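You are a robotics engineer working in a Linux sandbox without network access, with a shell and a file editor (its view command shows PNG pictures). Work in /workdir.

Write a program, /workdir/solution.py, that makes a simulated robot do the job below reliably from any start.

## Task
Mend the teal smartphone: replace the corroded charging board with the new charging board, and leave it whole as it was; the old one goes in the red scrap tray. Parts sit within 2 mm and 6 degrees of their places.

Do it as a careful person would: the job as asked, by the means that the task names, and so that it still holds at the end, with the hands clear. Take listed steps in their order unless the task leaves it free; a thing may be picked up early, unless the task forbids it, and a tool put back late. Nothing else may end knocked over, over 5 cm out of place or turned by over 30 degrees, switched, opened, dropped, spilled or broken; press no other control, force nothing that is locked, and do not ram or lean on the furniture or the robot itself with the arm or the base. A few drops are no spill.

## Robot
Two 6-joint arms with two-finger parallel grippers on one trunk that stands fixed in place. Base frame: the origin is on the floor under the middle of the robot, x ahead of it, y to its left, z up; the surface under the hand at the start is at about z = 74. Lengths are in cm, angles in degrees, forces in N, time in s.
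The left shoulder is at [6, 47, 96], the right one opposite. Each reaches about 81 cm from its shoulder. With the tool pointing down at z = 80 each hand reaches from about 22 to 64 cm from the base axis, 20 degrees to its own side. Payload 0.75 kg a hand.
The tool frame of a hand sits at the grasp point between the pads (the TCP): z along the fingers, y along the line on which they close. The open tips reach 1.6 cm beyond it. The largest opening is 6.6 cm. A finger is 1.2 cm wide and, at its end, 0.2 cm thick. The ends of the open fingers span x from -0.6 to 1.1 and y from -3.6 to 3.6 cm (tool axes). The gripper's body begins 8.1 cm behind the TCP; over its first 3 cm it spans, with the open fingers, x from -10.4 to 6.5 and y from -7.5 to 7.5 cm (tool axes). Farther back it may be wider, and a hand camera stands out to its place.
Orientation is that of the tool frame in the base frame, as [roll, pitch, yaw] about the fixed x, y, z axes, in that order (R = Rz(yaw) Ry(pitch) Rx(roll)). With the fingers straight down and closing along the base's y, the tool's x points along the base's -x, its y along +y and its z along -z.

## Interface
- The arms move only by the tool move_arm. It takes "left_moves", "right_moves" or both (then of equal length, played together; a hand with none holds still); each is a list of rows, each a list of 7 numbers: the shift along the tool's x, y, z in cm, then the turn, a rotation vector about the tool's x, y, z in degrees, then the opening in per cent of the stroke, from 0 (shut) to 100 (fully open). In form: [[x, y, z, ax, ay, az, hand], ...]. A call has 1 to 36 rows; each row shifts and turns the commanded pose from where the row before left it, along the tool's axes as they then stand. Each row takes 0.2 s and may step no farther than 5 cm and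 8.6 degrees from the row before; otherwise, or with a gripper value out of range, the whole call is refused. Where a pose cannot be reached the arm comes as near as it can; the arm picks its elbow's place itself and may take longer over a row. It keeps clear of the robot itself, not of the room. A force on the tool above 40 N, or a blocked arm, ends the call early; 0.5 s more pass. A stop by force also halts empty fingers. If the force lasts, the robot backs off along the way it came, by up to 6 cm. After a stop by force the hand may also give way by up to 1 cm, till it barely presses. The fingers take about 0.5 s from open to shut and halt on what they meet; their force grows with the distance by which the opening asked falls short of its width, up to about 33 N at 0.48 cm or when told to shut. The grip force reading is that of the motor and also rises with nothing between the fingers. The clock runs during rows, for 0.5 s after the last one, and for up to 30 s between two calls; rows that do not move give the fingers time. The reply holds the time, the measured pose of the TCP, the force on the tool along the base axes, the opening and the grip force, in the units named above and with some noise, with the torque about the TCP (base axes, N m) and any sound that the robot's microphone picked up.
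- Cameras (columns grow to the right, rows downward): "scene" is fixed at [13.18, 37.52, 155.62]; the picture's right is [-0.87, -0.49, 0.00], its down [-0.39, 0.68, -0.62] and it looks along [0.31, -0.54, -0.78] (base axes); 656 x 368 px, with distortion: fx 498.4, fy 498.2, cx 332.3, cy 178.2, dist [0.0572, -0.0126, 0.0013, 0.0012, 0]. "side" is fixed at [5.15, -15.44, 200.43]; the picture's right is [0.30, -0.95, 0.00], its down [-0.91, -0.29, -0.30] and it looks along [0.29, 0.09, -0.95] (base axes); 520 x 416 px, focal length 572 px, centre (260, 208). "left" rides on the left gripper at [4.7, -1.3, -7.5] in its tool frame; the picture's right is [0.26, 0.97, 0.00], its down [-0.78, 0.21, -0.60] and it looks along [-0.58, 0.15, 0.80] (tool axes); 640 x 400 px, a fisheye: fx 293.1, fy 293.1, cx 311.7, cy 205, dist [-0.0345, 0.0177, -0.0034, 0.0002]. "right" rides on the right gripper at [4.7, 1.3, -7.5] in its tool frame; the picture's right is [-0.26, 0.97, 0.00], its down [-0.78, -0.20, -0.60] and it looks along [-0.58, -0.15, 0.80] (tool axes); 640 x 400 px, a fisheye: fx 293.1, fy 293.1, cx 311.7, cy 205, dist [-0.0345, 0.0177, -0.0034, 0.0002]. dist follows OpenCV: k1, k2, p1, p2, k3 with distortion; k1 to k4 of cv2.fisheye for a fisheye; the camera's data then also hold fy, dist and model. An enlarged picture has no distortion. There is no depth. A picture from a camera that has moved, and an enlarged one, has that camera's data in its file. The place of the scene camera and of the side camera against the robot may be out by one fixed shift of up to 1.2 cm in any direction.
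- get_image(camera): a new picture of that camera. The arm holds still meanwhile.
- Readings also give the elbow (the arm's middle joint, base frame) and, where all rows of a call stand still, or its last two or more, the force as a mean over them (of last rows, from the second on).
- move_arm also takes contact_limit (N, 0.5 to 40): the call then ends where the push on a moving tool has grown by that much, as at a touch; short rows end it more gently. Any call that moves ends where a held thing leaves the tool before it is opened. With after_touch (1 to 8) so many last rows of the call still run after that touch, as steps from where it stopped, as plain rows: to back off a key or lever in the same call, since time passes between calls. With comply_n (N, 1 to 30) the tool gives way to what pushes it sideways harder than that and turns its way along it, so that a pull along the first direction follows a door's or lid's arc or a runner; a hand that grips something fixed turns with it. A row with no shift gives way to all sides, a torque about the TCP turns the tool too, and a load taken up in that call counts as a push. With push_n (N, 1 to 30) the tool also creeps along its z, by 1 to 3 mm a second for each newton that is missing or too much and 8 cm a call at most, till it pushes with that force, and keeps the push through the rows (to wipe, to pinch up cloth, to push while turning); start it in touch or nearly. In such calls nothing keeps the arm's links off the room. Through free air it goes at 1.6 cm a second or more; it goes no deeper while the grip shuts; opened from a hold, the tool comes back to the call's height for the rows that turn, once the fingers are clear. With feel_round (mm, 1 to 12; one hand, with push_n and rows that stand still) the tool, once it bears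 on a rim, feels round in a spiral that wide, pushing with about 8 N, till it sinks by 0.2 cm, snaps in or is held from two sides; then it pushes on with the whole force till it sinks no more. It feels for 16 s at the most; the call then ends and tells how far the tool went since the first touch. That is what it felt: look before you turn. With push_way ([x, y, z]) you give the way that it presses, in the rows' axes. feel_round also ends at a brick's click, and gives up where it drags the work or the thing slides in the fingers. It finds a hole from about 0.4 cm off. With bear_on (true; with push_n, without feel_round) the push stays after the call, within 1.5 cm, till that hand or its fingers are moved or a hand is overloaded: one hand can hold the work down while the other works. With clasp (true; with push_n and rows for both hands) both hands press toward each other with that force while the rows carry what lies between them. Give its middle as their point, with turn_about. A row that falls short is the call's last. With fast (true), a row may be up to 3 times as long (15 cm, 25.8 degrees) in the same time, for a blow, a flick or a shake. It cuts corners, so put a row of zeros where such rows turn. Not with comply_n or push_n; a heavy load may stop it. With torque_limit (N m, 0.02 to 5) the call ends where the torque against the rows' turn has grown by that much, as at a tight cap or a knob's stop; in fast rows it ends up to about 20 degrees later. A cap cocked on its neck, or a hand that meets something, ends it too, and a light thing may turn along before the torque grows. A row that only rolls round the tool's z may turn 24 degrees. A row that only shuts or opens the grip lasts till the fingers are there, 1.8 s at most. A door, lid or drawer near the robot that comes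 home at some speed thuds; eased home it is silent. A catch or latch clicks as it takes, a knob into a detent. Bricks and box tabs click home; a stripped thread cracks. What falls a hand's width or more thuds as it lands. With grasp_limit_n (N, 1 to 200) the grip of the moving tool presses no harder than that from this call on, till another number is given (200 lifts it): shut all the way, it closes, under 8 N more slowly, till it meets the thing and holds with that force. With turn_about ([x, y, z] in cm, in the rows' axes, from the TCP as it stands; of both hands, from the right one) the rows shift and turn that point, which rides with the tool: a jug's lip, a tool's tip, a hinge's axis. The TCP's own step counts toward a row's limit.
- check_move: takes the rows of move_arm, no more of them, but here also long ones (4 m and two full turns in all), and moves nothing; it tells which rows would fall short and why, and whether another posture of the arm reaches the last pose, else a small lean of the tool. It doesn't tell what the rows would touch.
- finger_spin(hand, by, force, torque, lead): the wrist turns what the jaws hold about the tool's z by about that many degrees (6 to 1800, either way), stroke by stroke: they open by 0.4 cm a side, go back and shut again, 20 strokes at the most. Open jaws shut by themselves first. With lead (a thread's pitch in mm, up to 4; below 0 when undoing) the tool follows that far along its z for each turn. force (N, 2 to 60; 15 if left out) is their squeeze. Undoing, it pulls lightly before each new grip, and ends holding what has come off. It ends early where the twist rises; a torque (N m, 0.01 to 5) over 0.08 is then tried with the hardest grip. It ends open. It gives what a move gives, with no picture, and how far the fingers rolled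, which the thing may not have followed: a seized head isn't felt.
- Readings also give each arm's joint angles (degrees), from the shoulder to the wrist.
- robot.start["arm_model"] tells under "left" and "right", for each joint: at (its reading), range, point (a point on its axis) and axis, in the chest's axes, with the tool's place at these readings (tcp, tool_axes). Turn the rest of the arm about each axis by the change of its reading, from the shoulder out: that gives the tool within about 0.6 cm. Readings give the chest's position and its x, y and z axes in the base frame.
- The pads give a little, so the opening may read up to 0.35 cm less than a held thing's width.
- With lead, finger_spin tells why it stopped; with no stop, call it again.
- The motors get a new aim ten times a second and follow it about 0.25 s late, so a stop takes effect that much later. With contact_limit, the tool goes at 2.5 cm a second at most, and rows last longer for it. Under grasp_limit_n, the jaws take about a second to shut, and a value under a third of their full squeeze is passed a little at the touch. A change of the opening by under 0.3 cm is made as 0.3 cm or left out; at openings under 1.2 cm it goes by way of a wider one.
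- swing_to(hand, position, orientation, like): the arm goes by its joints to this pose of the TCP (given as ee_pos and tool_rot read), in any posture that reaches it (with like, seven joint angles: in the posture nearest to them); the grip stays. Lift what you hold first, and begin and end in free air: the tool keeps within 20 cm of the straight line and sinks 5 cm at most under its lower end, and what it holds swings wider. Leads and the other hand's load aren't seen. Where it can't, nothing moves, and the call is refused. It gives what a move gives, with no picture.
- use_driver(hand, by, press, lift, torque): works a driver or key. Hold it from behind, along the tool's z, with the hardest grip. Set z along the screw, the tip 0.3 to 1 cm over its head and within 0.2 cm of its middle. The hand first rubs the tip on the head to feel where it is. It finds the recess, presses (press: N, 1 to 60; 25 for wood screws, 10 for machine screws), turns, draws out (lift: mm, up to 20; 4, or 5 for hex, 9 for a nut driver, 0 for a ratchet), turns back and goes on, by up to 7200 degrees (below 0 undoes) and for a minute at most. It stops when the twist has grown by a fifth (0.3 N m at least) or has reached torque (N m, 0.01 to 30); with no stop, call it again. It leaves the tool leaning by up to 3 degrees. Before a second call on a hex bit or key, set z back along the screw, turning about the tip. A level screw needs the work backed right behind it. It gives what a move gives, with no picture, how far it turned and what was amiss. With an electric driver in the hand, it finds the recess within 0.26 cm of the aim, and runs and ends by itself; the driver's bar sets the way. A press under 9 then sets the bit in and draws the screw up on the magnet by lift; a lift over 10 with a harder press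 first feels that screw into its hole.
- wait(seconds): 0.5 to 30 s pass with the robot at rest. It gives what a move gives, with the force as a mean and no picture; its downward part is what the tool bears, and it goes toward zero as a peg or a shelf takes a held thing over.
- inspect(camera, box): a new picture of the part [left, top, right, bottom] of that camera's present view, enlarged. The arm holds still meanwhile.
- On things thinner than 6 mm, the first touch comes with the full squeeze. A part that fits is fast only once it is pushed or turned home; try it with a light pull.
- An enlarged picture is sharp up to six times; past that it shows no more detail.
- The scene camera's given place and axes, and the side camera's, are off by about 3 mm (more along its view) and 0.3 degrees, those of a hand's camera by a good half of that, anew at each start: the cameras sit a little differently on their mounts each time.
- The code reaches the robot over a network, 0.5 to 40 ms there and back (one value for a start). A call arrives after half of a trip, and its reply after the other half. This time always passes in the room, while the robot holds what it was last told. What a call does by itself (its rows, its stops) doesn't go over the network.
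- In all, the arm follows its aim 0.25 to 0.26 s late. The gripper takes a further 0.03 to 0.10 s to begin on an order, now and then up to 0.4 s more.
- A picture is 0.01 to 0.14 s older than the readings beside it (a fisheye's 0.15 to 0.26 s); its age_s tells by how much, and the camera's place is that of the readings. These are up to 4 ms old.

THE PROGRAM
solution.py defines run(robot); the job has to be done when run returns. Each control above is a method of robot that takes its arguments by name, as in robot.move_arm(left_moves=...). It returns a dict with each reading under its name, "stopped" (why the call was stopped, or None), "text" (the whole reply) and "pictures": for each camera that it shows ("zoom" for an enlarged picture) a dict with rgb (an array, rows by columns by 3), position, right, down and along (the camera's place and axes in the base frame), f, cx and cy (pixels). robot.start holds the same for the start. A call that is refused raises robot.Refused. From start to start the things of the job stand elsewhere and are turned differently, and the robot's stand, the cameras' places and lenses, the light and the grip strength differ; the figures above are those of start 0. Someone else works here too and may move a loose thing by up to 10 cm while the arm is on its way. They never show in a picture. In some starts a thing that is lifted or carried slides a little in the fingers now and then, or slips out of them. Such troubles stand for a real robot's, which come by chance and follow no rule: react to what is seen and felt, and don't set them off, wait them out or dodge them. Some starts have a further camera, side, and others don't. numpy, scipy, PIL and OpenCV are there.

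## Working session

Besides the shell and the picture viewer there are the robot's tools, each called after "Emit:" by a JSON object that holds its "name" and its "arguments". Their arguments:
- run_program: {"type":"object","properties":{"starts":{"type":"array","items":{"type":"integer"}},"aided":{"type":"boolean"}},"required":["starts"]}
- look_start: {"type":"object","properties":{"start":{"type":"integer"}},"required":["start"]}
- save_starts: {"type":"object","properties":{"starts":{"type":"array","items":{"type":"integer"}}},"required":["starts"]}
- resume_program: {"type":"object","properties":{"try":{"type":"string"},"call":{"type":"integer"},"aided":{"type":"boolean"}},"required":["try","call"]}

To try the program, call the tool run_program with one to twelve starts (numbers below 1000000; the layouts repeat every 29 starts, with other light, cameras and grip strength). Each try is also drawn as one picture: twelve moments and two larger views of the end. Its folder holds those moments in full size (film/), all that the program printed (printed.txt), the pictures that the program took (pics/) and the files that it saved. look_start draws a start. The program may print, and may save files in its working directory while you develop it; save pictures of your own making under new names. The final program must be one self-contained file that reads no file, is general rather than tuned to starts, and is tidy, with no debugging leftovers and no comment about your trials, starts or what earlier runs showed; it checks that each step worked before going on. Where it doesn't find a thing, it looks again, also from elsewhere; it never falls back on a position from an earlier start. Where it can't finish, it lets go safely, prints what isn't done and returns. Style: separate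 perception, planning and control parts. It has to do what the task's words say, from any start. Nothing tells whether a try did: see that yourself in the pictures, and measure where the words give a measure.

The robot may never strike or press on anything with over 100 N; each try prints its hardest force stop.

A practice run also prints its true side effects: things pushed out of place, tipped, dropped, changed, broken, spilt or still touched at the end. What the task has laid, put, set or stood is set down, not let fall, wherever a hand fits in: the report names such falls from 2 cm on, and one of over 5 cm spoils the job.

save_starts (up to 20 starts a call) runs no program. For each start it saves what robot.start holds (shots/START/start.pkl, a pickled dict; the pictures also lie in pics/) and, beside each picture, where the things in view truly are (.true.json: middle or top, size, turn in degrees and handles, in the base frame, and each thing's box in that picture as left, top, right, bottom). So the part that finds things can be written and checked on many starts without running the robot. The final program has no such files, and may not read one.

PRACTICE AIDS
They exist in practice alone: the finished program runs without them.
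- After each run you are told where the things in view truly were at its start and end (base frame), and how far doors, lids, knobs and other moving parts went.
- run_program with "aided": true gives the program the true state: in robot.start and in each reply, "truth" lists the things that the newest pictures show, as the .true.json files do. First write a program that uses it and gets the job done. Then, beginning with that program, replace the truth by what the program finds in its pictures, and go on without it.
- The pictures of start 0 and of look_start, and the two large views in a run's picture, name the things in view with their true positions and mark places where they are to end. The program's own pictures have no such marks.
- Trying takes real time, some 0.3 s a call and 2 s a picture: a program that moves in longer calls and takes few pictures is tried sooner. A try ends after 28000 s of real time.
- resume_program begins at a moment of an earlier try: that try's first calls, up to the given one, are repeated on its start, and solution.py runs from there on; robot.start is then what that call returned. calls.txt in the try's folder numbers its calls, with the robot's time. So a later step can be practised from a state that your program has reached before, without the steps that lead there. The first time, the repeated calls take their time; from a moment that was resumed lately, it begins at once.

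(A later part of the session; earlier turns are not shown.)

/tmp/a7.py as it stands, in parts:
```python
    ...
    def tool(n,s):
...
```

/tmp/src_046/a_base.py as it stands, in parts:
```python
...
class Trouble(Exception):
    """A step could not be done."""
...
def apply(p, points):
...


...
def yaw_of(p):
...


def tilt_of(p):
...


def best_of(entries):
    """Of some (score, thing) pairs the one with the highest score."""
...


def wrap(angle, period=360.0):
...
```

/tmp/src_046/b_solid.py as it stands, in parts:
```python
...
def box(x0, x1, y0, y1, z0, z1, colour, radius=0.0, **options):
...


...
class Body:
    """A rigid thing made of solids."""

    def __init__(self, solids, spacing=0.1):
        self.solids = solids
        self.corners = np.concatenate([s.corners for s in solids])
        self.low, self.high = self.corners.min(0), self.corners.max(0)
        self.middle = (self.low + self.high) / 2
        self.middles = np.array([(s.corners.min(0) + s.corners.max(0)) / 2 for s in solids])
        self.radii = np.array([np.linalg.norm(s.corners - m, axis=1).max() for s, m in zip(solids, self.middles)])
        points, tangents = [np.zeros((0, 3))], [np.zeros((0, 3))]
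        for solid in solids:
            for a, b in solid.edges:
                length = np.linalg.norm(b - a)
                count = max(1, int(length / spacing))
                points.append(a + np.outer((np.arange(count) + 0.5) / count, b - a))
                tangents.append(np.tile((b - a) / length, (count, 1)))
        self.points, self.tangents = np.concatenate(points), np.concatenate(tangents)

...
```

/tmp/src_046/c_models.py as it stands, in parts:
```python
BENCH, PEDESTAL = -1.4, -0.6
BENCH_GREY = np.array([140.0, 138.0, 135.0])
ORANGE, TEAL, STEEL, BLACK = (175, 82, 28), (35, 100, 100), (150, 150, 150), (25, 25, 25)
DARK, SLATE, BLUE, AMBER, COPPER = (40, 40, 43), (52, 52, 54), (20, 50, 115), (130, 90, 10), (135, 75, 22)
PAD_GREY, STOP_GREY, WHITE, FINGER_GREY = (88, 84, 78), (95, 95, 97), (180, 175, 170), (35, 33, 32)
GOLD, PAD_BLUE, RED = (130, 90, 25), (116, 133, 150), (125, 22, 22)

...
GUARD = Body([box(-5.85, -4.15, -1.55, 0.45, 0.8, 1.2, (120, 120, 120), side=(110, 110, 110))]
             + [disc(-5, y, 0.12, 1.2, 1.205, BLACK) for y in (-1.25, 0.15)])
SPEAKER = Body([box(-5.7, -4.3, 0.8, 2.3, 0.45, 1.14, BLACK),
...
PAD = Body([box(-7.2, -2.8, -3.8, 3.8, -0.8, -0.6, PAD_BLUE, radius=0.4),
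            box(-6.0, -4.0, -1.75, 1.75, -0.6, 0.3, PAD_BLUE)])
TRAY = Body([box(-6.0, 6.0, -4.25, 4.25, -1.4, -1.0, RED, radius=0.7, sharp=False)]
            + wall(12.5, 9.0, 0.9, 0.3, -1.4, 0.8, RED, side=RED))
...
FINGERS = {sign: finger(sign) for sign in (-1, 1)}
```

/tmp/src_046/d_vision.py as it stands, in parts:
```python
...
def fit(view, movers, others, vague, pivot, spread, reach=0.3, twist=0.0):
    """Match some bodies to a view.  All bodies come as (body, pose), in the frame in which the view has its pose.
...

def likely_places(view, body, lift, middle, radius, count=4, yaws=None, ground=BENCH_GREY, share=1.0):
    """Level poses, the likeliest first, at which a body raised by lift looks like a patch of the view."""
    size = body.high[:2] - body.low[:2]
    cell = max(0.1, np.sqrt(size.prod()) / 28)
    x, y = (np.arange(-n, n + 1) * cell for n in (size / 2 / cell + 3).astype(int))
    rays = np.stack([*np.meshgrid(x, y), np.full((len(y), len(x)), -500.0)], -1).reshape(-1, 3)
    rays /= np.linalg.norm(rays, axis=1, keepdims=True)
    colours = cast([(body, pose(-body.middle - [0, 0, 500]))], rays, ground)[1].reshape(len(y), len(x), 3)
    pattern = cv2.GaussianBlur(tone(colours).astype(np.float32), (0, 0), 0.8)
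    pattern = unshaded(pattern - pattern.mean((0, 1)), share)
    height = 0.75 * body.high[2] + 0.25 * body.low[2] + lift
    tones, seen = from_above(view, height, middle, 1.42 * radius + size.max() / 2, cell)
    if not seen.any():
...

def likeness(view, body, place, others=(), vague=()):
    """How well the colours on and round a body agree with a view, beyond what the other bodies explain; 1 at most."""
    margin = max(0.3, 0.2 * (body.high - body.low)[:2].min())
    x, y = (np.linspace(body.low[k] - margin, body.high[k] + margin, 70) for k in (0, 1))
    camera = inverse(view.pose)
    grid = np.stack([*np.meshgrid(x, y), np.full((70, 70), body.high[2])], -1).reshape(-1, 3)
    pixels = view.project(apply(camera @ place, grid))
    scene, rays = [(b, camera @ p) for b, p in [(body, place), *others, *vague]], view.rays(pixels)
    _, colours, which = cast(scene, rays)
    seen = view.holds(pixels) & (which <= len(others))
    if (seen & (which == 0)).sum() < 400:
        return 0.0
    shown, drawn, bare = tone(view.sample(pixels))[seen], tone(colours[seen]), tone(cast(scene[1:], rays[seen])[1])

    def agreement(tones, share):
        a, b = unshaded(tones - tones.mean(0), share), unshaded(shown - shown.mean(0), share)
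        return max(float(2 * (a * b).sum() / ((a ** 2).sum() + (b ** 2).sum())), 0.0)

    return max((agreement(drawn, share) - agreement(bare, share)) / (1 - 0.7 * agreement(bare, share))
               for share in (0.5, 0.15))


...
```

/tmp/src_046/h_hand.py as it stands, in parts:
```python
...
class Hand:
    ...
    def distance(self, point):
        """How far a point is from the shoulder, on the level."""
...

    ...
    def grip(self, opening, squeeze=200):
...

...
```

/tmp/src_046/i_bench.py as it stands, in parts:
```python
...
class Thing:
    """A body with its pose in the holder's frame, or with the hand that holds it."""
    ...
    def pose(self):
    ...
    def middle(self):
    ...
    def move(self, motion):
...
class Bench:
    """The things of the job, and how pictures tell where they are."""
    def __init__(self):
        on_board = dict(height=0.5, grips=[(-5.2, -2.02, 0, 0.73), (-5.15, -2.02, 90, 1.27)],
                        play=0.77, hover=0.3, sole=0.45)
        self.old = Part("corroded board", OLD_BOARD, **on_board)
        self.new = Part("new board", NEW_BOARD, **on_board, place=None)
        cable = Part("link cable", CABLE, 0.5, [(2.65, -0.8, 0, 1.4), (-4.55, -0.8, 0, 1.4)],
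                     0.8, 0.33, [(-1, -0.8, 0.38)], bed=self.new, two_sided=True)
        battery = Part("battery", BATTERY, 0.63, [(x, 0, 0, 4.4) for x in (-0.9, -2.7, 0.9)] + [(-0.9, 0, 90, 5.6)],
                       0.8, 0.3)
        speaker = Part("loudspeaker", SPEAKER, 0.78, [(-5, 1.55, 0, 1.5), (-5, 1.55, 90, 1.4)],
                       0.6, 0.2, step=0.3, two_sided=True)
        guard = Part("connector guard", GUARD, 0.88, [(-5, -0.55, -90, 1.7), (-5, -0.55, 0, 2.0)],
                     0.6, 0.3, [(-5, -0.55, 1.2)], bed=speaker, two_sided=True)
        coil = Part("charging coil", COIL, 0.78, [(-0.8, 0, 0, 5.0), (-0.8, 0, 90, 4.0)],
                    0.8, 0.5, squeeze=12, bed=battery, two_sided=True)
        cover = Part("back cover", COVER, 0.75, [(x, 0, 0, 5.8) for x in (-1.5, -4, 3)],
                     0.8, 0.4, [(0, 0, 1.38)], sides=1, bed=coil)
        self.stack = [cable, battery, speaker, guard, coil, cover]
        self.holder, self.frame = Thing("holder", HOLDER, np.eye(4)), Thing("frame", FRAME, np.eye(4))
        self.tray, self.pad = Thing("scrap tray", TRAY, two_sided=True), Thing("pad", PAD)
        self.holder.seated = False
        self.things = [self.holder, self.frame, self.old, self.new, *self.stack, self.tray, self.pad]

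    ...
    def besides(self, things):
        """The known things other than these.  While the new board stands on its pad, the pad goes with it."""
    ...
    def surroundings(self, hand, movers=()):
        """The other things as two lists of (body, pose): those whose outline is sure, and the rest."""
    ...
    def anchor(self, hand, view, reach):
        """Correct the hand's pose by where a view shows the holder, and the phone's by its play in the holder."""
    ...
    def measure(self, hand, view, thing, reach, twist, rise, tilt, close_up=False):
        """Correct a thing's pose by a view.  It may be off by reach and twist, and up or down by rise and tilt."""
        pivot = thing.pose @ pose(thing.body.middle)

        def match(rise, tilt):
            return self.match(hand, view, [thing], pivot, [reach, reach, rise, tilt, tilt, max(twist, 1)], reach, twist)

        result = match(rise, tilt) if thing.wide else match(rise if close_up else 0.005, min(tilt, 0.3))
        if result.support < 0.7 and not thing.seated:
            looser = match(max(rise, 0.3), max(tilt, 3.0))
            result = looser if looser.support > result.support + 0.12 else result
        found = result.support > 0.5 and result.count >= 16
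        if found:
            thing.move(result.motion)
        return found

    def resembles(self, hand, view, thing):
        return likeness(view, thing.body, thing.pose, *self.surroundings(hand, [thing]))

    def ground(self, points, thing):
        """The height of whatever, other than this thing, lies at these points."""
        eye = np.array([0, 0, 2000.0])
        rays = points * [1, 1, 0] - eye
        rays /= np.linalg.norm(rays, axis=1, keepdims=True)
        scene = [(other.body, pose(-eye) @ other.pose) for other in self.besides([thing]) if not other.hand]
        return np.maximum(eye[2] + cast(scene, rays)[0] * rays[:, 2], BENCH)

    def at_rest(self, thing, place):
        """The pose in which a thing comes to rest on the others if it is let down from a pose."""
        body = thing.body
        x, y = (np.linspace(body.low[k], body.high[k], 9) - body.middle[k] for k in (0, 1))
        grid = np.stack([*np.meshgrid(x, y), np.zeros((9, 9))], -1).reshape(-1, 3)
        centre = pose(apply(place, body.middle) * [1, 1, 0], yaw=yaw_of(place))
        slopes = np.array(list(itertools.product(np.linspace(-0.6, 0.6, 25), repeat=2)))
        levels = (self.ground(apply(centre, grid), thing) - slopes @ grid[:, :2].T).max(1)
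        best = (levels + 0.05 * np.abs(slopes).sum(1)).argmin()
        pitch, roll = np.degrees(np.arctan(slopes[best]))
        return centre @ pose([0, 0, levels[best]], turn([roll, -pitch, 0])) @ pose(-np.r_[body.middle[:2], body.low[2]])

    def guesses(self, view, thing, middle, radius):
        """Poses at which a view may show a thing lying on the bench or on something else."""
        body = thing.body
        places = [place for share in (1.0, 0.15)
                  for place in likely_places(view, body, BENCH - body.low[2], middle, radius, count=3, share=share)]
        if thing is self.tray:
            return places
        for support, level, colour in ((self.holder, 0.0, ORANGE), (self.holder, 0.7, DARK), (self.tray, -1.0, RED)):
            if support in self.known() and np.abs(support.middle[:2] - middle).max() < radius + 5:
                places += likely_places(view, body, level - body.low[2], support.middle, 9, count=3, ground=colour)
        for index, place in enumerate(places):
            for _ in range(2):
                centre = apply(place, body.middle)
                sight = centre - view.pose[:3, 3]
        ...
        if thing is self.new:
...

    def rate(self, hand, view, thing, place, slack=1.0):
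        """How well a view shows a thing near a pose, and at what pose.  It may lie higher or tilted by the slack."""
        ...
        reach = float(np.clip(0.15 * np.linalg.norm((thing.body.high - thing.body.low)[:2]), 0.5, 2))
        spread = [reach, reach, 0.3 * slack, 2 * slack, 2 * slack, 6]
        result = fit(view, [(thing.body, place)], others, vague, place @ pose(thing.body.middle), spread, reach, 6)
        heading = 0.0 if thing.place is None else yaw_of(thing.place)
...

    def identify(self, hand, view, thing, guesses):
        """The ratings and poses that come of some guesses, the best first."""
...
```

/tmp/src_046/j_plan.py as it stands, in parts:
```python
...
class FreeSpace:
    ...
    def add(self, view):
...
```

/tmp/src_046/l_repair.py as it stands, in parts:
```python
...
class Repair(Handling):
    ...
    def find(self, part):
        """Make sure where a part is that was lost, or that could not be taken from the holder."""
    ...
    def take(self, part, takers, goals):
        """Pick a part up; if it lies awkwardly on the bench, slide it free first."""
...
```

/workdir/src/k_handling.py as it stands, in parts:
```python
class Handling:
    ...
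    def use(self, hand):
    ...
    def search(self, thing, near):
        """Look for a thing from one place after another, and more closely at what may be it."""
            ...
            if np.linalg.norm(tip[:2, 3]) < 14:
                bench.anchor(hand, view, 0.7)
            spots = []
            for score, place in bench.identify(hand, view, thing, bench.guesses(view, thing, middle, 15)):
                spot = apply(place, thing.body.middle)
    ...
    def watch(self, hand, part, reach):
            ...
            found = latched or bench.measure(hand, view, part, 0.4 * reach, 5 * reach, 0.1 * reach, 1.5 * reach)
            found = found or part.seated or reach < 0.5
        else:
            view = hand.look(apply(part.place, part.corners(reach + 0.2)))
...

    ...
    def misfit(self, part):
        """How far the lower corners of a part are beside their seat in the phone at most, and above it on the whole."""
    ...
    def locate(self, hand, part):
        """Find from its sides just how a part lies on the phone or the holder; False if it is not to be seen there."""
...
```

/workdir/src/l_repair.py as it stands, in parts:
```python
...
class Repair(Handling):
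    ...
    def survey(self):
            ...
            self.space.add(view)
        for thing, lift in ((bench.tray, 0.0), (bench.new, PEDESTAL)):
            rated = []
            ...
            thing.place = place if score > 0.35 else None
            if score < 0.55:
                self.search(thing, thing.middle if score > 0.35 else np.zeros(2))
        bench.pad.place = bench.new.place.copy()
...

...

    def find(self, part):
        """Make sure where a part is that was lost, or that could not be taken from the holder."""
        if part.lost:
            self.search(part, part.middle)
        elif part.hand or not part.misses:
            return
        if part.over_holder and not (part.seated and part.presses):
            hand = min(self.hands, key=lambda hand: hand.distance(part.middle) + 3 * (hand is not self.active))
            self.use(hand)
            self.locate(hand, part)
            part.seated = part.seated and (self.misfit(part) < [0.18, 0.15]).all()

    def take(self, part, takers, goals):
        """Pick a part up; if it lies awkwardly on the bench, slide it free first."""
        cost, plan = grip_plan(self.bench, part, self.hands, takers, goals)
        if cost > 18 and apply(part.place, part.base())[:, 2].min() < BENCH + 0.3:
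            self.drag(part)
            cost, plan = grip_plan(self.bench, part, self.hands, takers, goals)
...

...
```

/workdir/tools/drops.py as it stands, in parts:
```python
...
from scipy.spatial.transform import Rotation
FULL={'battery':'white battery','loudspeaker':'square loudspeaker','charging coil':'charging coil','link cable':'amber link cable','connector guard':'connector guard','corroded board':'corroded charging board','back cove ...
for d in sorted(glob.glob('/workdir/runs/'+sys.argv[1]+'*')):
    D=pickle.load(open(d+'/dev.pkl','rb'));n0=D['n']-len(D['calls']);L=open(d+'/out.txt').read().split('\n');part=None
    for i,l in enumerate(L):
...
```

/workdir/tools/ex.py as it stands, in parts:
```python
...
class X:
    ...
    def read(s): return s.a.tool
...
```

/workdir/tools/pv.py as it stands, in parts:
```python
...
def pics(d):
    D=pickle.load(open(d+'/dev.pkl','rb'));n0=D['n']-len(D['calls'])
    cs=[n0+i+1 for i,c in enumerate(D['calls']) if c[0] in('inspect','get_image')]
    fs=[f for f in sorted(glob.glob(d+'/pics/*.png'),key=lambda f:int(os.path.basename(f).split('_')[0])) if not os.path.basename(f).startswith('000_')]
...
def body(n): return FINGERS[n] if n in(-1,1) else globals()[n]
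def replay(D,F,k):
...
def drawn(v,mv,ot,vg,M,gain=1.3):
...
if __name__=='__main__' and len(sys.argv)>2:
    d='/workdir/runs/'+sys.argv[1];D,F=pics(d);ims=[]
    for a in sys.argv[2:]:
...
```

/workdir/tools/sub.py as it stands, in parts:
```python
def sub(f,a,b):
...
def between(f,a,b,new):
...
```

View /workdir/view/a.png

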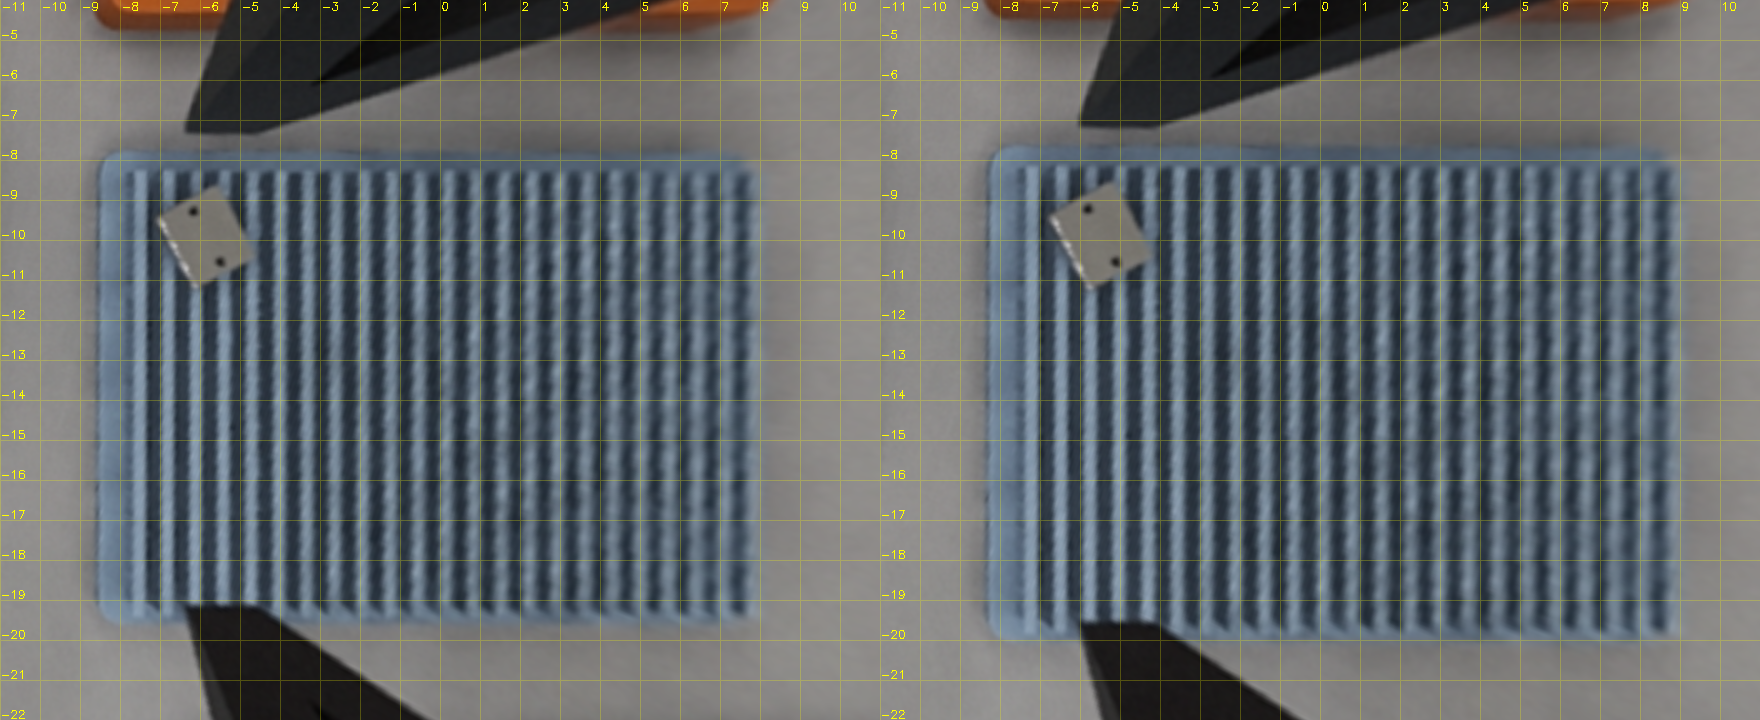

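```bash
cd /workdir && cat > /tmp/e.py <<'E'
exec(open('/workdir/tools/sub.py').read())
sub('c_models.py','''TRAY = Body(''','''MAT = Body([box(-8.4, 8.4, -6.2, 6.2, -1.4, -1.2, PAD_BLUE, radius=0.5),
            box(-7.85, 7.85, -5.6, 5.6, -1.2, -0.35, GROOVE, side=GROOVE, sharp=False)]
           + [box(x - 0.17, x + 0.17, -5.6, 5.6, -0.35, -0.3, PAD_BLUE) for x in np.arange(-11, 12) * 0.7])
TRAY = Body(''')
sub('c_models.py','''GOLD, PAD_BLUE, RED = (130, 90, 25), (116, 133, 150), (125, 22, 22)''','''GOLD, PAD_BLUE, GROOVE, RED = (130, 90, 25), (116, 133, 150), (48, 60, 75), (125, 22, 22)''')
sub('d_vision.py','''def likely_places(view, body, lift, middle, radius, count=4, yaws=None, ground=BENCH_GREY, share=1.0):
    """Level poses, the likeliest first, at which a body raised by lift looks like a patch of the view."""''','''def likely_places(view, body, lift, middle, radius, count=4, yaws=None, ground=BENCH_GREY, share=1.0):
    """Level poses, the likeliest first, at which a body raised by lift looks like a patch of the view.

    The patch takes in a rim in the ground's colour; with no ground given, only the marks on the body count.
    """''')
sub('d_vision.py','''    x, y = (np.arange(-n, n + 1) * cell for n in (size / 2 / cell + 3).astype(int))''','''    rim, ground = (-1, BENCH_GREY) if ground is None else (3, ground)
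    x, y = (np.arange(-n, n + 1) * cell for n in (size / 2 / cell + rim).astype(int))''')
sub('i_bench.py','''        self.tray, self.pad = Thing("scrap tray", TRAY, two_sided=True), Thing("pad", PAD)
''','''        self.tray, self.pad = Thing("scrap tray", TRAY, two_sided=True), Thing("pad", PAD)
        self.mat = Thing("ribbed mat", MAT, two_sided=True)
''')
sub('i_bench.py','''*self.stack, self.tray, self.pad]''','''*self.stack, self.tray, self.pad, self.mat]''')
between('i_bench.py','''        body = thing.body
        places = [place for share''','''        for index, place in enumerate(places):''','''        body = thing.body

        def lying(level, middle, radius, **options):
            yaws = range(0, 180 if thing.two_sided else 360, 10 if (body.high - body.low).max() < 6 else 6)
            return likely_places(view, body, level - body.low[2], middle, radius, 3, yaws, **options)

        places = lying(BENCH, middle, radius) + lying(BENCH, middle, radius, share=0.15)
        if thing is self.tray:
            return places
        places += lying(BENCH + 0.5, middle, radius, ground=None)
        for support, level, colour in ((self.holder, 0.0, ORANGE), (self.holder, 0.7, DARK), (self.tray, -1.0, RED),
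                                       (self.mat, -0.3, np.add(PAD_BLUE, GROOVE) / 2), (self.stack[-1], -0.5, TEAL)):
            if support in self.besides([thing]) and np.abs(support.middle[:2] - middle).max() < radius + 7:
                area = (support.middle, 9) if radius > 9 else (middle, radius)
                places += lying(level, *area, ground=colour)
''')
E
python3 /tmp/e.py; cat > tools/srch.py <<'E'
"""srch.py GLOB : replays the first views after each drop through guesses/identify"""
import sys;args=sys.argv[1:];sys.argv=sys.argv[:1]
exec(open('/workdir/tools/pv.py').read())
import re,time
log=lambda *a:None
TN={'battery':'white battery','loudspeaker':'square loudspeaker','charging coil':'charging coil','link cable':'amber link cable','connector guard':'connector guard','corroded board':'corroded charging board','new board':'new charging board','back cover':'teal back cover'}
class H:
    def __init__(s,f): s.f=f
    def fingers(s): return s.f
for d in sorted(sum((glob.glob('/workdir/runs/'+a) for a in args),[])):
    D,F=pics(d);n0=D['n']-len(D['calls'])
    for m in re.finditer(r'^(\d+) TROUBLE (?:INJECTED slip of the (.*)|.*left the tool.*)$',open(d+'/out.txt').read(),re.M):
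        n=int(m[1]);c=min((k for k in F if k>n and D['calls'][k-n0-1][0]=='get_image'),default=None)
        fs=[k for k,f in enumerate(D['fits']) if f['call']==c and f['twist']==6]
        if not fs: continue
        B=Bench();v,f,mv,ot,vg=replay(D,F,fs[0]);part=next(t for t in B.things if t.body is mv[0][0])
        for t in B.things:
            t.place=next((p for b,p in ot+vg if b is t.body),None);t.seated=t.place is not None and t is not B.holder and np.abs(t.place[:3,3]).max()<0.15
        B.mat.place=pose([0.2,-13.8,0]);h=H([(b,p) for b,p in vg if b in FINGERS.values()])
        T=[t for i,(_,_,r) in enumerate(D['calls']) if n0+i+1<=c for t in r.get('truth',[]) if t['name']==TN[part.name]][-1]
        tc=np.array(T['centre'])-D['origin'];part.lost=True;t0=time.time()
        mid=np.array(v.pose[:2,3])+[6,0];rs=B.identify(h,v,part,B.guesses(v,part,mid,15))
        ok=[np.linalg.norm((apply(p,part.body.middle)-tc)[:2])<0.7 and abs(wrap(yaw_of(p)-T['yaw']-90,180))<15 for s,p in rs]
        out=f"{d[-4:]} {part.name[-8:]} {tc.round(1)} t{T['tilt']} best true {max([s for (s,p),o in zip(rs,ok) if o],default=0):.2f} false {max([s for (s,p),o in zip(rs,ok) if not o],default=0):.2f} {time.time()-t0:.0f}s"
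        c2=min((k for k in F if k>c),default=0);fs=[k for k,f in enumerate(D['fits']) if f['call']==c2 and f['twist']==6]
        if fs and D['calls'][c2-n0-1][0]=='inspect':
            v,f,mv,ot,vg=replay(D,F,fs[0]);sp=apply(mv[0][1],part.body.middle)
            if np.linalg.norm((sp-tc)[:2])<1.5:
                s,p=best_of(B.rate(h,v,part,g) for g in B.guesses(v,part,sp[:2],1.5));out+=f" | close {s:.2f} {(apply(p,part.body.middle)-tc).round(1)} {wrap(yaw_of(p)-T['yaw']-90,180):.0f}"
        print(out,flush=True)
E
(python3 tools/srch.py '046_start202[3-8]' > /tmp/o1 & python3 tools/srch.py '046_start2029' '046_start203*' > /tmp/o2; wait) 2>&1 | tail; cat /tmp/o1 /tmp/o2
```

```text
Traceback (most recent call last):
  File "/workdir/tools/srch.py", line 20, in <module>
    T=[t for i,(_,_,r) in enumerate(D['calls']) if n0+i+1<=c for t in r.get('truth',[]) if t['name']==TN[part.name]][-1]
                                                                                                      ~~^^^^^^^^^^^
KeyError: 'scrap tray'
2023 ing coil [-13.3   5.3  -0.6] t11 best true 0.71 false 0.54 3s | close 0.63 [-0.2 -0.2 -0.2] 2
2023 ed board [-0.8  7.2 -1.2] t0 best true 0.60 false 0.02 10s | close 0.66 [-0.   0.   0.1] -0
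2023 dspeaker [-9.8  7.2 -1. ] t0 best true 0.71 false 0.66 4s | close 0.77 [ 0.   0.1 -0. ] 0
2023 or guard [-10.5  -3.3  -1.2] t0 best true 0.15 false 0.26 4s | close 0.25 [0.6 0.2 0. ] -48
2024 or guard [-11.8   3.7  -1.2] t0 best true 0.00 false 0.10 3s
2024 battery [-15.6   8.3  -0.6] t0 best true 0.00 false 0.22 4s
2024 nk cable [-16.4 -12.3  -0.3] t0 best true 0.73 false 0.42 5s | close 0.34 [-0.1 -0.2  0.1] 1
2024 ew board [-5.8  9.  -0.5] t15 best true 0.65 false 0.00 9s | close 0.81 [0.1 0.1 0. ] -0
2025 ck cover [-7.2  0.8  0.3] t27 best true 0.75 false 0.07 4s | close 0.69 [-0.2 -0.   0.4] -0
2025 nk cable [-1.  -0.8  0.7] t0 best true 0.66 false 0.00 6s | close 0.81 [-0.   0.   0.1] -0
2029 nk cable [-1.  -0.8  0.7] t0 best true 0.68 false 0.00 7s | close 0.82 [-0.1  0.   0.2] -0
2029 nk cable [-16.3 -11.6  -0.3] t0 best true 0.71 false 0.04 6s | close 0.88 [-0.1 -0.2  0.3] 0
2029 ew board [-12.8   0.3  -1. ] t176 best true 0.18 false 0.02 10s | close 0.19 [0.1 0.  0.4] 0
2030 ck cover [-3.2 -3.1  0.6] t25 best true 0.56 false 0.23 5s | close 0.74 [-0.1 -0.   0.3] -2
2030 or guard [-16.2  -4.5  -0.8] t0 best true 0.81 false 0.54 3s | close 0.86 [-0.1 -0.  -0.1] 0
2030 ew board [-9.6 11.1 -1.2] t0 best true 0.70 false 0.30 9s | close 0.86 [-0.1  0.1  0.1] 0
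2031 ing coil [-11.8  -6.6  -0.6] t9 best true 0.65 false 0.54 3s | close 0.54 [0.2 0.1 0.1] -88
2031 nk cable [-16.3  11.   -0.8] t7 best true 0.46 false 0.11 5s | close 0.67 [-0.  -0.1  0.1] 0
2032 dspeaker [-4.6  7.2 -1. ] t0 best true 0.68 false 0.62 4s | close 0.78 [-0.   0.  -0.1] -0
2032 battery [-3.   0.4  1. ] t6 best true 0.71 false 0.59 5s | close 0.71 [ 0. -0. -0.] 0
2032 or guard [-7.2  3.3  0.2] t0 best true 0.64 false 0.14 4s | close 0.72 [ 0.   0.  -0.1] 1
2033 or guard [-8.3  6.4 -1.2] t0 best true 0.18 false 0.04 3s
2033 ed board [-10.    9.6  -1.2] t0 best true 0.00 false 0.57 7s
2033 ck cover [-8.8  0.1  0.4] t12 best true 0.64 false 0.02 4s | close 0.66 [-0. -0. -0.] 1
2034 or guard [-5.8 -9.9 -0.1] t0 best true 0.79 false 0.39 4s
```

```bash
cd /workdir && python3 - <<'E'
s=open('tools/srch.py').read()
s=s.replace("        B=Bench();v,f,mv,ot,vg=replay(D,F,fs[0]);part=next(t for t in B.things if t.body is mv[0][0])\n","        B=Bench();v,f,mv,ot,vg=replay(D,F,fs[0]);part=next(t for t in B.things if t.body is mv[0][0])\n        if part.name not in TN or os.environ.get('P','') not in part.name: continue\n")
s=s.replace("        print(out,flush=True)","""        print(out,flush=True)
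        if os.environ.get('V'):
            for g in B.guesses(v,part,tc[:2],1.5):
                s,p=B.rate(h,v,part,g);r=fit(v,[(part.body,p)],*B.surroundings(h,[part]),p,[.01]*6,0.1)
                print('   ',(apply(g,part.body.middle)-tc).round(1),round(wrap(yaw_of(g)-T['yaw']-90,180)),round(tilt_of(g)),'->',round(s,2),round(r.support,2),(apply(p,part.body.middle)-tc).round(1),round(wrap(yaw_of(p)-T['yaw']-90,180)),round(tilt_of(p)))
            ims.append(cv2.resize(drawn(v,[(part.body,p)],ot,vg,np.eye(4)),(int(400*v.width/v.height),400)));cv2.imwrite('/workdir/view/a.png',np.concatenate(ims,1))""")
s=s.replace("class H:","ims=[]\nclass H:")
open('tools/srch.py','w').write(s)
E
V=1 P=guard python3 tools/srch.py 046_start2023 046_start2024 046_start2026 046_start2033; cp view/a.png view/b.png; V=1 P=coil python3 tools/srch.py 046_start2031
```

```text
2023 or guard [-10.5  -3.3  -1.2] t0 best true 0.15 false 0.26 4s | close 0.25 [0.6 0.2 0. ] -48
    [0.4 0.5 0.5] 42 27 -> 0.03 0.16 [0.1 0.7 0.6] 43 26
    [0.5 0.2 0. ] -38 0 -> 0.19 0.5 [0.5 0.2 0. ] -38 0
    [0.6 0.1 0. ] -48 0 -> 0.25 0.5 [ 0.6  0.2 -0. ] -48 0
    [0.4 0.5 0.5] 42 27 -> 0.03 0.16 [0.1 0.7 0.6] 43 26
    [0.5 0.2 0. ] -38 0 -> 0.19 0.5 [0.5 0.2 0. ] -38 0
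    [0.6 0.1 0. ] -48 0 -> 0.25 0.5 [ 0.6  0.2 -0. ] -48 0
    [0.1 0.1 0.5] 2 27 -> 0.12 0.27 [-0.   0.1  0.5] 2 26
    [0.6 0.2 0. ] -48 0 -> 0.25 0.5 [0.6 0.2 0. ] -48 0
    [0.7 0.8 0.5] 4 23 -> 0.05 0.17 [0.6 0.8 0.5] 4 23
2024 or guard [-11.8   3.7  -1.2] t0 best true 0.00 false 0.10 4s
    [-0.6 -0.2  0. ] -39 0 -> 0.08 0.3 [-0.5 -0.1  0. ] -39 0
    [-0.7 -0.2  0. ] -59 0 -> 0.05 0.2 [-0.7 -0.2  0. ] -59 0
    [-0.3 -1.5  0. ] -39 0 -> 0.03 0.12 [-0.3 -1.4  0. ] -39 0
    [-0.3 -1.5  0. ] -39 0 -> 0.03 0.12 [-0.3 -1.4  0. ] -39 0
    [-0.6 -0.3  0. ] -39 0 -> 0.08 0.25 [-0.5 -0.3  0. ] -39 0
    [-0.7 -0.2  0. ] -59 0 -> 0.05 0.2 [-0.7 -0.2  0. ] -59 0
    [ 0.5 -0.2  0. ] 1 0 -> -0.0 1.0 [ 0.4 -0.2 -0. ] 1 0
    [-0.5 -0.3  0. ] -29 0 -> 0.11 0.33 [-0.4 -0.3  0. ] -29 0
    [0.9 1.3 0.3] -29 17 -> 0.04 0.2 [0.9 1.1 0.3] -29 17
2026 or guard [-16.7   2.4  -0.3] t0 best true 0.68 false 0.47 4s
    [ 0.3  1.3 -0.3] -26 26 -> 0.07 0.22 [ 0.5  1.2 -0.2] -26 26
    [ 0.3  1.6 -0.3] 60 27 -> 0.0 0.15 [ 0.2  1.3 -0.3] 60 27
    [-0.8  0.9 -0.1] 52 33 -> 0.01 0.19 [-0.6  0.9 -0.1] 52 33
    [ 0.3  1.3 -0.3] -26 26 -> 0.07 0.22 [ 0.5  1.2 -0.2] -26 26
    [ 0.3  1.6 -0.3] 60 27 -> 0.0 0.15 [ 0.2  1.3 -0.3] 60 27
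    [-0.2 -0.2  0.2] -3 0 -> 0.68 0.97 [-0.2 -0.1  0.2] -1 0
    [-0.8  0.8 -0.1] 52 35 -> 0.0 0.17 [-0.7  0.8 -0.1] 52 35
    [ 1.1  0.8 -0.1] -6 33 -> 0.01 0.11 [1.  0.5 0. ] -6 33
    [-0.2 -0.2  0.2] -3 0 -> 0.67 0.97 [-0.2 -0.1  0.2] -1 0
    [-0.1 -0.3  0.2] 87 0 -> 0.47 0.49 [-0.1  0.   0.2] 88 0
    [-0.2 -0.3  0.2] -73 0 -> 0.23 0.29 [-0.2 -0.1  0.2] -74 0
2033 or guard [-8.3  6.4 -1.2] t0 best true 0.18 false 0.04 4s
    [-0.3  0.5  0. ] 77 0 -> 0.24 0.5 [-0.3  0.6 -0. ] 77 0
    [-0.6  0.6  0. ] -73 0 -> 0.2 0.5 [-0.7  0.7 -0. ] -73 0
    [-0.7 -0.7  0. ] -83 0 -> 0.12 0.5 [-0.8 -0.7 -0. ] -83 0
    [-0.3  0.5  0. ] 77 0 -> 0.24 0.5 [-0.3  0.6 -0. ] 77 0
    [-0.9 -0.6  0. ] 77 0 -> 0.21 0.5 [-1.  -0.6 -0. ] 77 0
    [-0.6 -0.7  0. ] -73 0 -> 0.08 0.5 [-0.7 -0.7 -0. ] -73 0
    [ 0.1 -0.2  0. ] -3 0 -> 0.19 1.0 [ 0.  -0.2 -0. ] -2 0
    [-0.   0.4  0. ] 57 0 -> 0.2 0.5 [-0.1  0.4 -0. ] 57 0
    [-0.5 -0.7  0. ] -63 0 -> 0.14 0.5 [-0.5 -0.7 -0. ] -63 0
    [ 1.2 -1.1  0.9] 17 31 -> 0.14 0.41 [ 1.2 -1.1  0.8] 17 31
2031 ing coil [-11.8  -6.6  -0.6] t9 best true 0.65 false 0.54 2s | close 0.54 [0.2 0.1 0.1] -88
    [ 0.1 -0.1  0.1] 2 17 -> 0.33 0.3 [0.1 0.  0.1] 0 17
    [0.4 0.1 0.2] 83 13 -> 0.19 0.17 [0.  0.1 0.2] 82 12
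    [0.2 0.  0.2] 73 13 -> 0.17 0.16 [0.  0.  0.2] 75 12
    [0.4 0.  0.1] 32 17 -> 0.16 0.13 [0.2 0.1 0.1] 32 16
    [0.2 0.  0.2] -39 13 -> 0.21 0.17 [0.  0.1 0.2] -38 12
    [ 0.2 -0.   0.2] 83 13 -> 0.2 0.18 [0.  0.1 0.2] 82 12
    [0.2 0.1 0.2] -9 13 -> 0.84 0.93 [0.1 0.1 0.1] -1 10
    [0.2 0.1 0.2] 83 13 -> 0.18 0.17 [0.  0.1 0.2] 82 12
    [0.2 0.  0.2] 73 13 -> 0.16 0.16 [0.  0.  0.3] 75 12
    [0.1 0.1 0.2] 2 19 -> 0.31 0.28 [0.1 0.  0.1] 0 19
    [0.2 0.1 0.2] 73 13 -> 0.18 0.15 [0.1 0.  0.2] 74 12
    [0.3 0.1 0.2] 83 13 -> 0.19 0.17 [0.  0.1 0.2] 82 12
```

View /workdir/view/b.png

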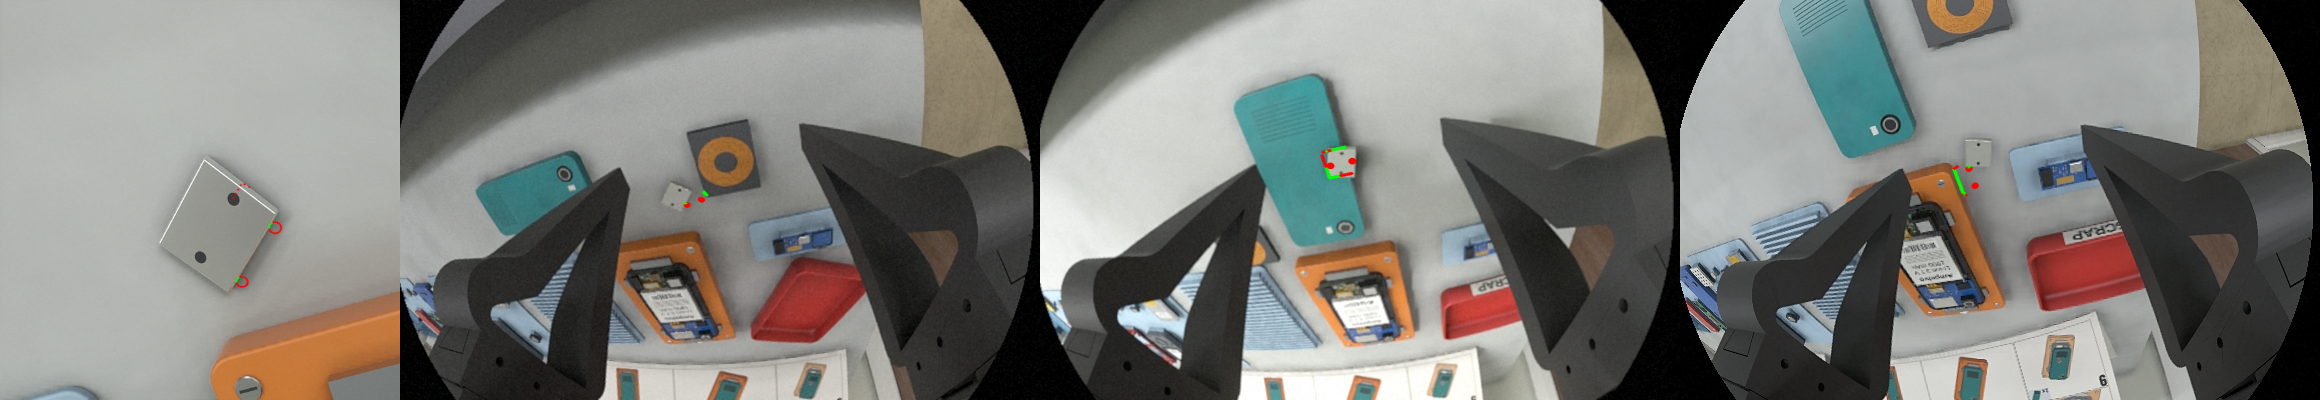

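```bash
cd /workdir && cat > /tmp/e.py <<'E'
exec(open('/workdir/tools/sub.py').read())
between('d_vision.py','def likeness(','    x, y = (np.linspace(body.low[k] - margin','''def likeness(view, body, place, others=(), vague=(), margin=None):
    """How well the colours on and round a body agree with a view, beyond what the other bodies explain; 1 at most.

    For a body that is as grey as the bench, the marks on it may count alone.
    """
    if margin is None:
        margins = [max(0.3, 0.2 * (body.high - body.low)[:2].min())] + [-0.12] * body.faint
        return max(likeness(view, body, place, others, vague, margin) for margin in margins)
''')
sub('b_solid.py','''    def __init__(self, solids, spacing=0.1):
        self.solids = solids
''','''    def __init__(self, solids, spacing=0.1, faint=False):
        self.solids, self.faint = solids, faint
''')
sub('c_models.py','''for y in (-1.25, 0.15)])''','''for y in (-1.25, 0.15)], faint=True)''')
sub('i_bench.py','''        spread = [reach, reach, 0.3 * slack, 2 * slack, 2 * slack, 6]
''','''        tilt = 2 * slack + 0.4 * tilt_of(place)
        spread = [reach, reach, 0.3 * slack, tilt, tilt, 6]
''')
sub('i_bench.py','''    def ground(self, points, thing):''','''    def review(self, hand, view):
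        """Note which of the wide parts on the bench are plainly gone from a view."""
        for part in self.stack:
            if part.wide and not (part.hand or part.lost or part.over_holder):
                part.lost = self.resembles(hand, view, part) < -0.1

    def ground(self, points, thing):''')
sub('k_handling.py','''                bench.anchor(hand, view, 0.7)
            spots = []''','''                bench.anchor(hand, view, 0.7)
            bench.review(hand, view)
            spots = []''')
# sightings
sub('i_bench.py','''        found = result.support > 0.5 and result.count >= 16
        if found:
            thing.move(result.motion)
        return found
''','''        found = result.support > 0.5 and result.count >= 16
        found = found and (thing.hand is not None or self.resembles(hand, view, thing, result.motion) > -0.1)
        if found:
            thing.move(result.motion)
        return found
''')
sub('i_bench.py','''    def resembles(self, hand, view, thing):
        return likeness(view, thing.body, thing.pose, *self.surroundings(hand, [thing]))''','''    def resembles(self, hand, view, thing, motion=np.eye(4)):
        return likeness(view, thing.body, motion @ thing.pose, *self.surroundings(hand, [thing]))''')
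sub('k_handling.py','''            found = found or part.seated or reach < 0.5
''','''            found = found or reach < 0.5 or part.seated and (part.misses or bench.resembles(hand, view, part) > 0.4)
            if part.seated and not found:
                part.grip.misses += 1
                raise Trouble(f"the {part.name} does not seem to lie in its seat")
''')
between('l_repair.py','    def find(self, part):','    def take(self','''    def find(self, part):
        """Make sure where a part is that was lost, or that could not be taken from the holder."""
        if part.misses and part.over_holder and not (part.lost or part.hand or part.seated and part.presses):
            part.lost = not self.pinpoint(part)
        if part.lost:
            self.search(part, part.middle)
            if part.over_holder:
                self.pinpoint(part)

    def pinpoint(self, part):
        hand = min(self.hands, key=lambda hand: hand.distance(part.middle) + 3 * (hand is not self.active))
        self.use(hand)
        found = self.locate(hand, part)
        part.seated = part.seated and (self.misfit(part) < [0.18, 0.15]).all()
        return found

''')
sub('l_repair.py','''        for thing, lift in ((bench.tray, 0.0), (bench.new, PEDESTAL)):''','''        for thing, lift in ((bench.mat, 0.0), (bench.tray, 0.0), (bench.new, PEDESTAL)):''')
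sub('l_repair.py','''            if score < 0.55:
''','''            if score < 0.55 and thing is not bench.mat:
''')
E
python3 /tmp/e.py; sed -i 's/tc=np.array(T\[.centre.\])-D\[.origin.\];part.lost=True;t0=time.time()/&;B.stack=[p for p in B.stack];[setattr(p,"lost",True) for p in B.stack if p.place is None];B.review(h,v)/' tools/srch.py; (python3 tools/srch.py '046_start202[3-8]' > /tmp/o1 & python3 tools/srch.py '046_start2029' '046_start203*' > /tmp/o2; wait) 2>&1 | tail; cat /tmp/o1 /tmp/o2 | cut -c1-130
```

```text
2023 ing coil [-13.3   5.3  -0.6] t11 best true 0.71 false 0.55 3s | close 0.75 [-0.3 -0.1  0.1] 0
2023 ed board [-0.8  7.2 -1.2] t0 best true 0.60 false 0.03 9s | close 0.66 [-0.   0.   0.1] -0
2023 dspeaker [-9.8  7.2 -1. ] t0 best true 0.71 false 0.66 4s | close 0.77 [ 0.   0.1 -0. ] 0
2023 or guard [-10.5  -3.3  -1.2] t0 best true 0.64 false 0.50 4s | close 0.92 [0. 0. 0.] 0
2024 or guard [-11.8   3.7  -1.2] t0 best true 0.49 false 0.12 4s
2024 battery [-15.6   8.3  -0.6] t0 best true 0.00 false 0.22 5s
2024 nk cable [-16.4 -12.3  -0.3] t0 best true 0.73 false 0.42 6s | close 0.34 [-0.1 -0.2  0.1] 1
2024 ew board [-5.8  9.  -0.5] t15 best true 0.66 false 0.00 10s | close 0.81 [0.1 0.  0. ] 0
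2025 ck cover [-7.2  0.8  0.3] t27 best true 0.76 false 0.07 4s | close 0.69 [-0.2 -0.   0.4] -1
2025 nk cable [-1.  -0.8  0.7] t0 best true 0.66 false 0.00 5s | close 0.81 [-0.   0.   0.1] -0
2026 ck cover [-16.2  -0.3  -0.9] t0 best true 0.84 false 0.08 4s | close 0.86 [-0.1  0.1  0.1] 0
2026 ing coil [-10.4  -8.1  -1.1] t0 best true 0.87 false 0.74 3s | close 0.93 [0.1 0.1 0.1] -0
2026 or guard [-16.7   2.4  -0.3] t0 best true 0.68 false 0.47 4s
2027 ck cover [-5.1 -5.9  1. ] t7 best true 0.81 false 0.57 4s | close 0.83 [0.  0.1 0. ] -0
2027 dspeaker [-8.9  4.5 -1. ] t0 best true 0.39 false 0.38 3s
2027 battery [-6.5  7.8 -0.8] t172 best true 0.10 false 0.41 3s
2027 ed board [-12.1   3.3  -1.2] t180 best true 0.00 false 0.00 8s
2028 ck cover [-16.6  -0.8  -0.9] t0 best true 0.87 false 0.10 4s | close 0.89 [ 0.3 -0.1 -0.2] 1
2028 or guard [-19.3   4.9  -1.2] t0 best true 0.57 false 0.32 4s | close 0.92 [0.3 0.1 0. ] -1
2029 nk cable [-1.  -0.8  0.7] t0 best true 0.67 false 0.00 7s | close 0.82 [-0.1  0.   0.2] -0
2029 nk cable [-16.3 -11.6  -0.3] t0 best true 0.71 false 0.04 6s | close 0.88 [-0.1 -0.2  0.3] 0
2029 ew board [-12.8   0.3  -1. ] t176 best true 0.18 false 0.02 10s | close 0.19 [0.1 0.  0.4] 0
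2030 ck cover [-3.2 -3.1  0.6] t25 best true 0.72 false 0.18 5s | close 0.74 [-0.1 -0.   0.3] -2
2030 or guard [-16.2  -4.5  -0.8] t0 best true 0.81 false 0.54 3s | close 0.86 [-0.1 -0.  -0.1] 0
2030 ew board [-9.6 11.1 -1.2] t0 best true 0.70 false 0.30 9s | close 0.86 [-0.1  0.1  0.1] 0
2031 ing coil [-11.8  -6.6  -0.6] t9 best true 0.78 false 0.62 2s | close 0.85 [0.1 0.1 0.1] -1
2031 nk cable [-16.3  11.   -0.8] t7 best true 0.47 false 0.11 4s | close 0.66 [-0.  -0.1  0.1] 0
2032 dspeaker [-4.6  7.2 -1. ] t0 best true 0.68 false 0.62 3s | close 0.78 [-0.   0.  -0.1] -0
2032 battery [-3.   0.4  1. ] t6 best true 0.71 false 0.46 4s | close 0.71 [ 0. -0. -0.] 0
2032 or guard [-7.2  3.3  0.2] t0 best true 0.64 false 0.14 5s | close 0.92 [ 0.   0.  -0.1] 1
2033 or guard [-8.3  6.4 -1.2] t0 best true 0.60 false 0.12 4s
2033 ed board [-10.    9.6  -1.2] t0 best true 0.00 false 0.54 8s
2033 ck cover [-8.8  0.1  0.4] t12 best true 0.64 false 0.02 4s | close 0.66 [-0.  0. -0.] 1
2034 or guard [-5.8 -9.9 -0.1] t0 best true 0.79 false 0.39 5s
```

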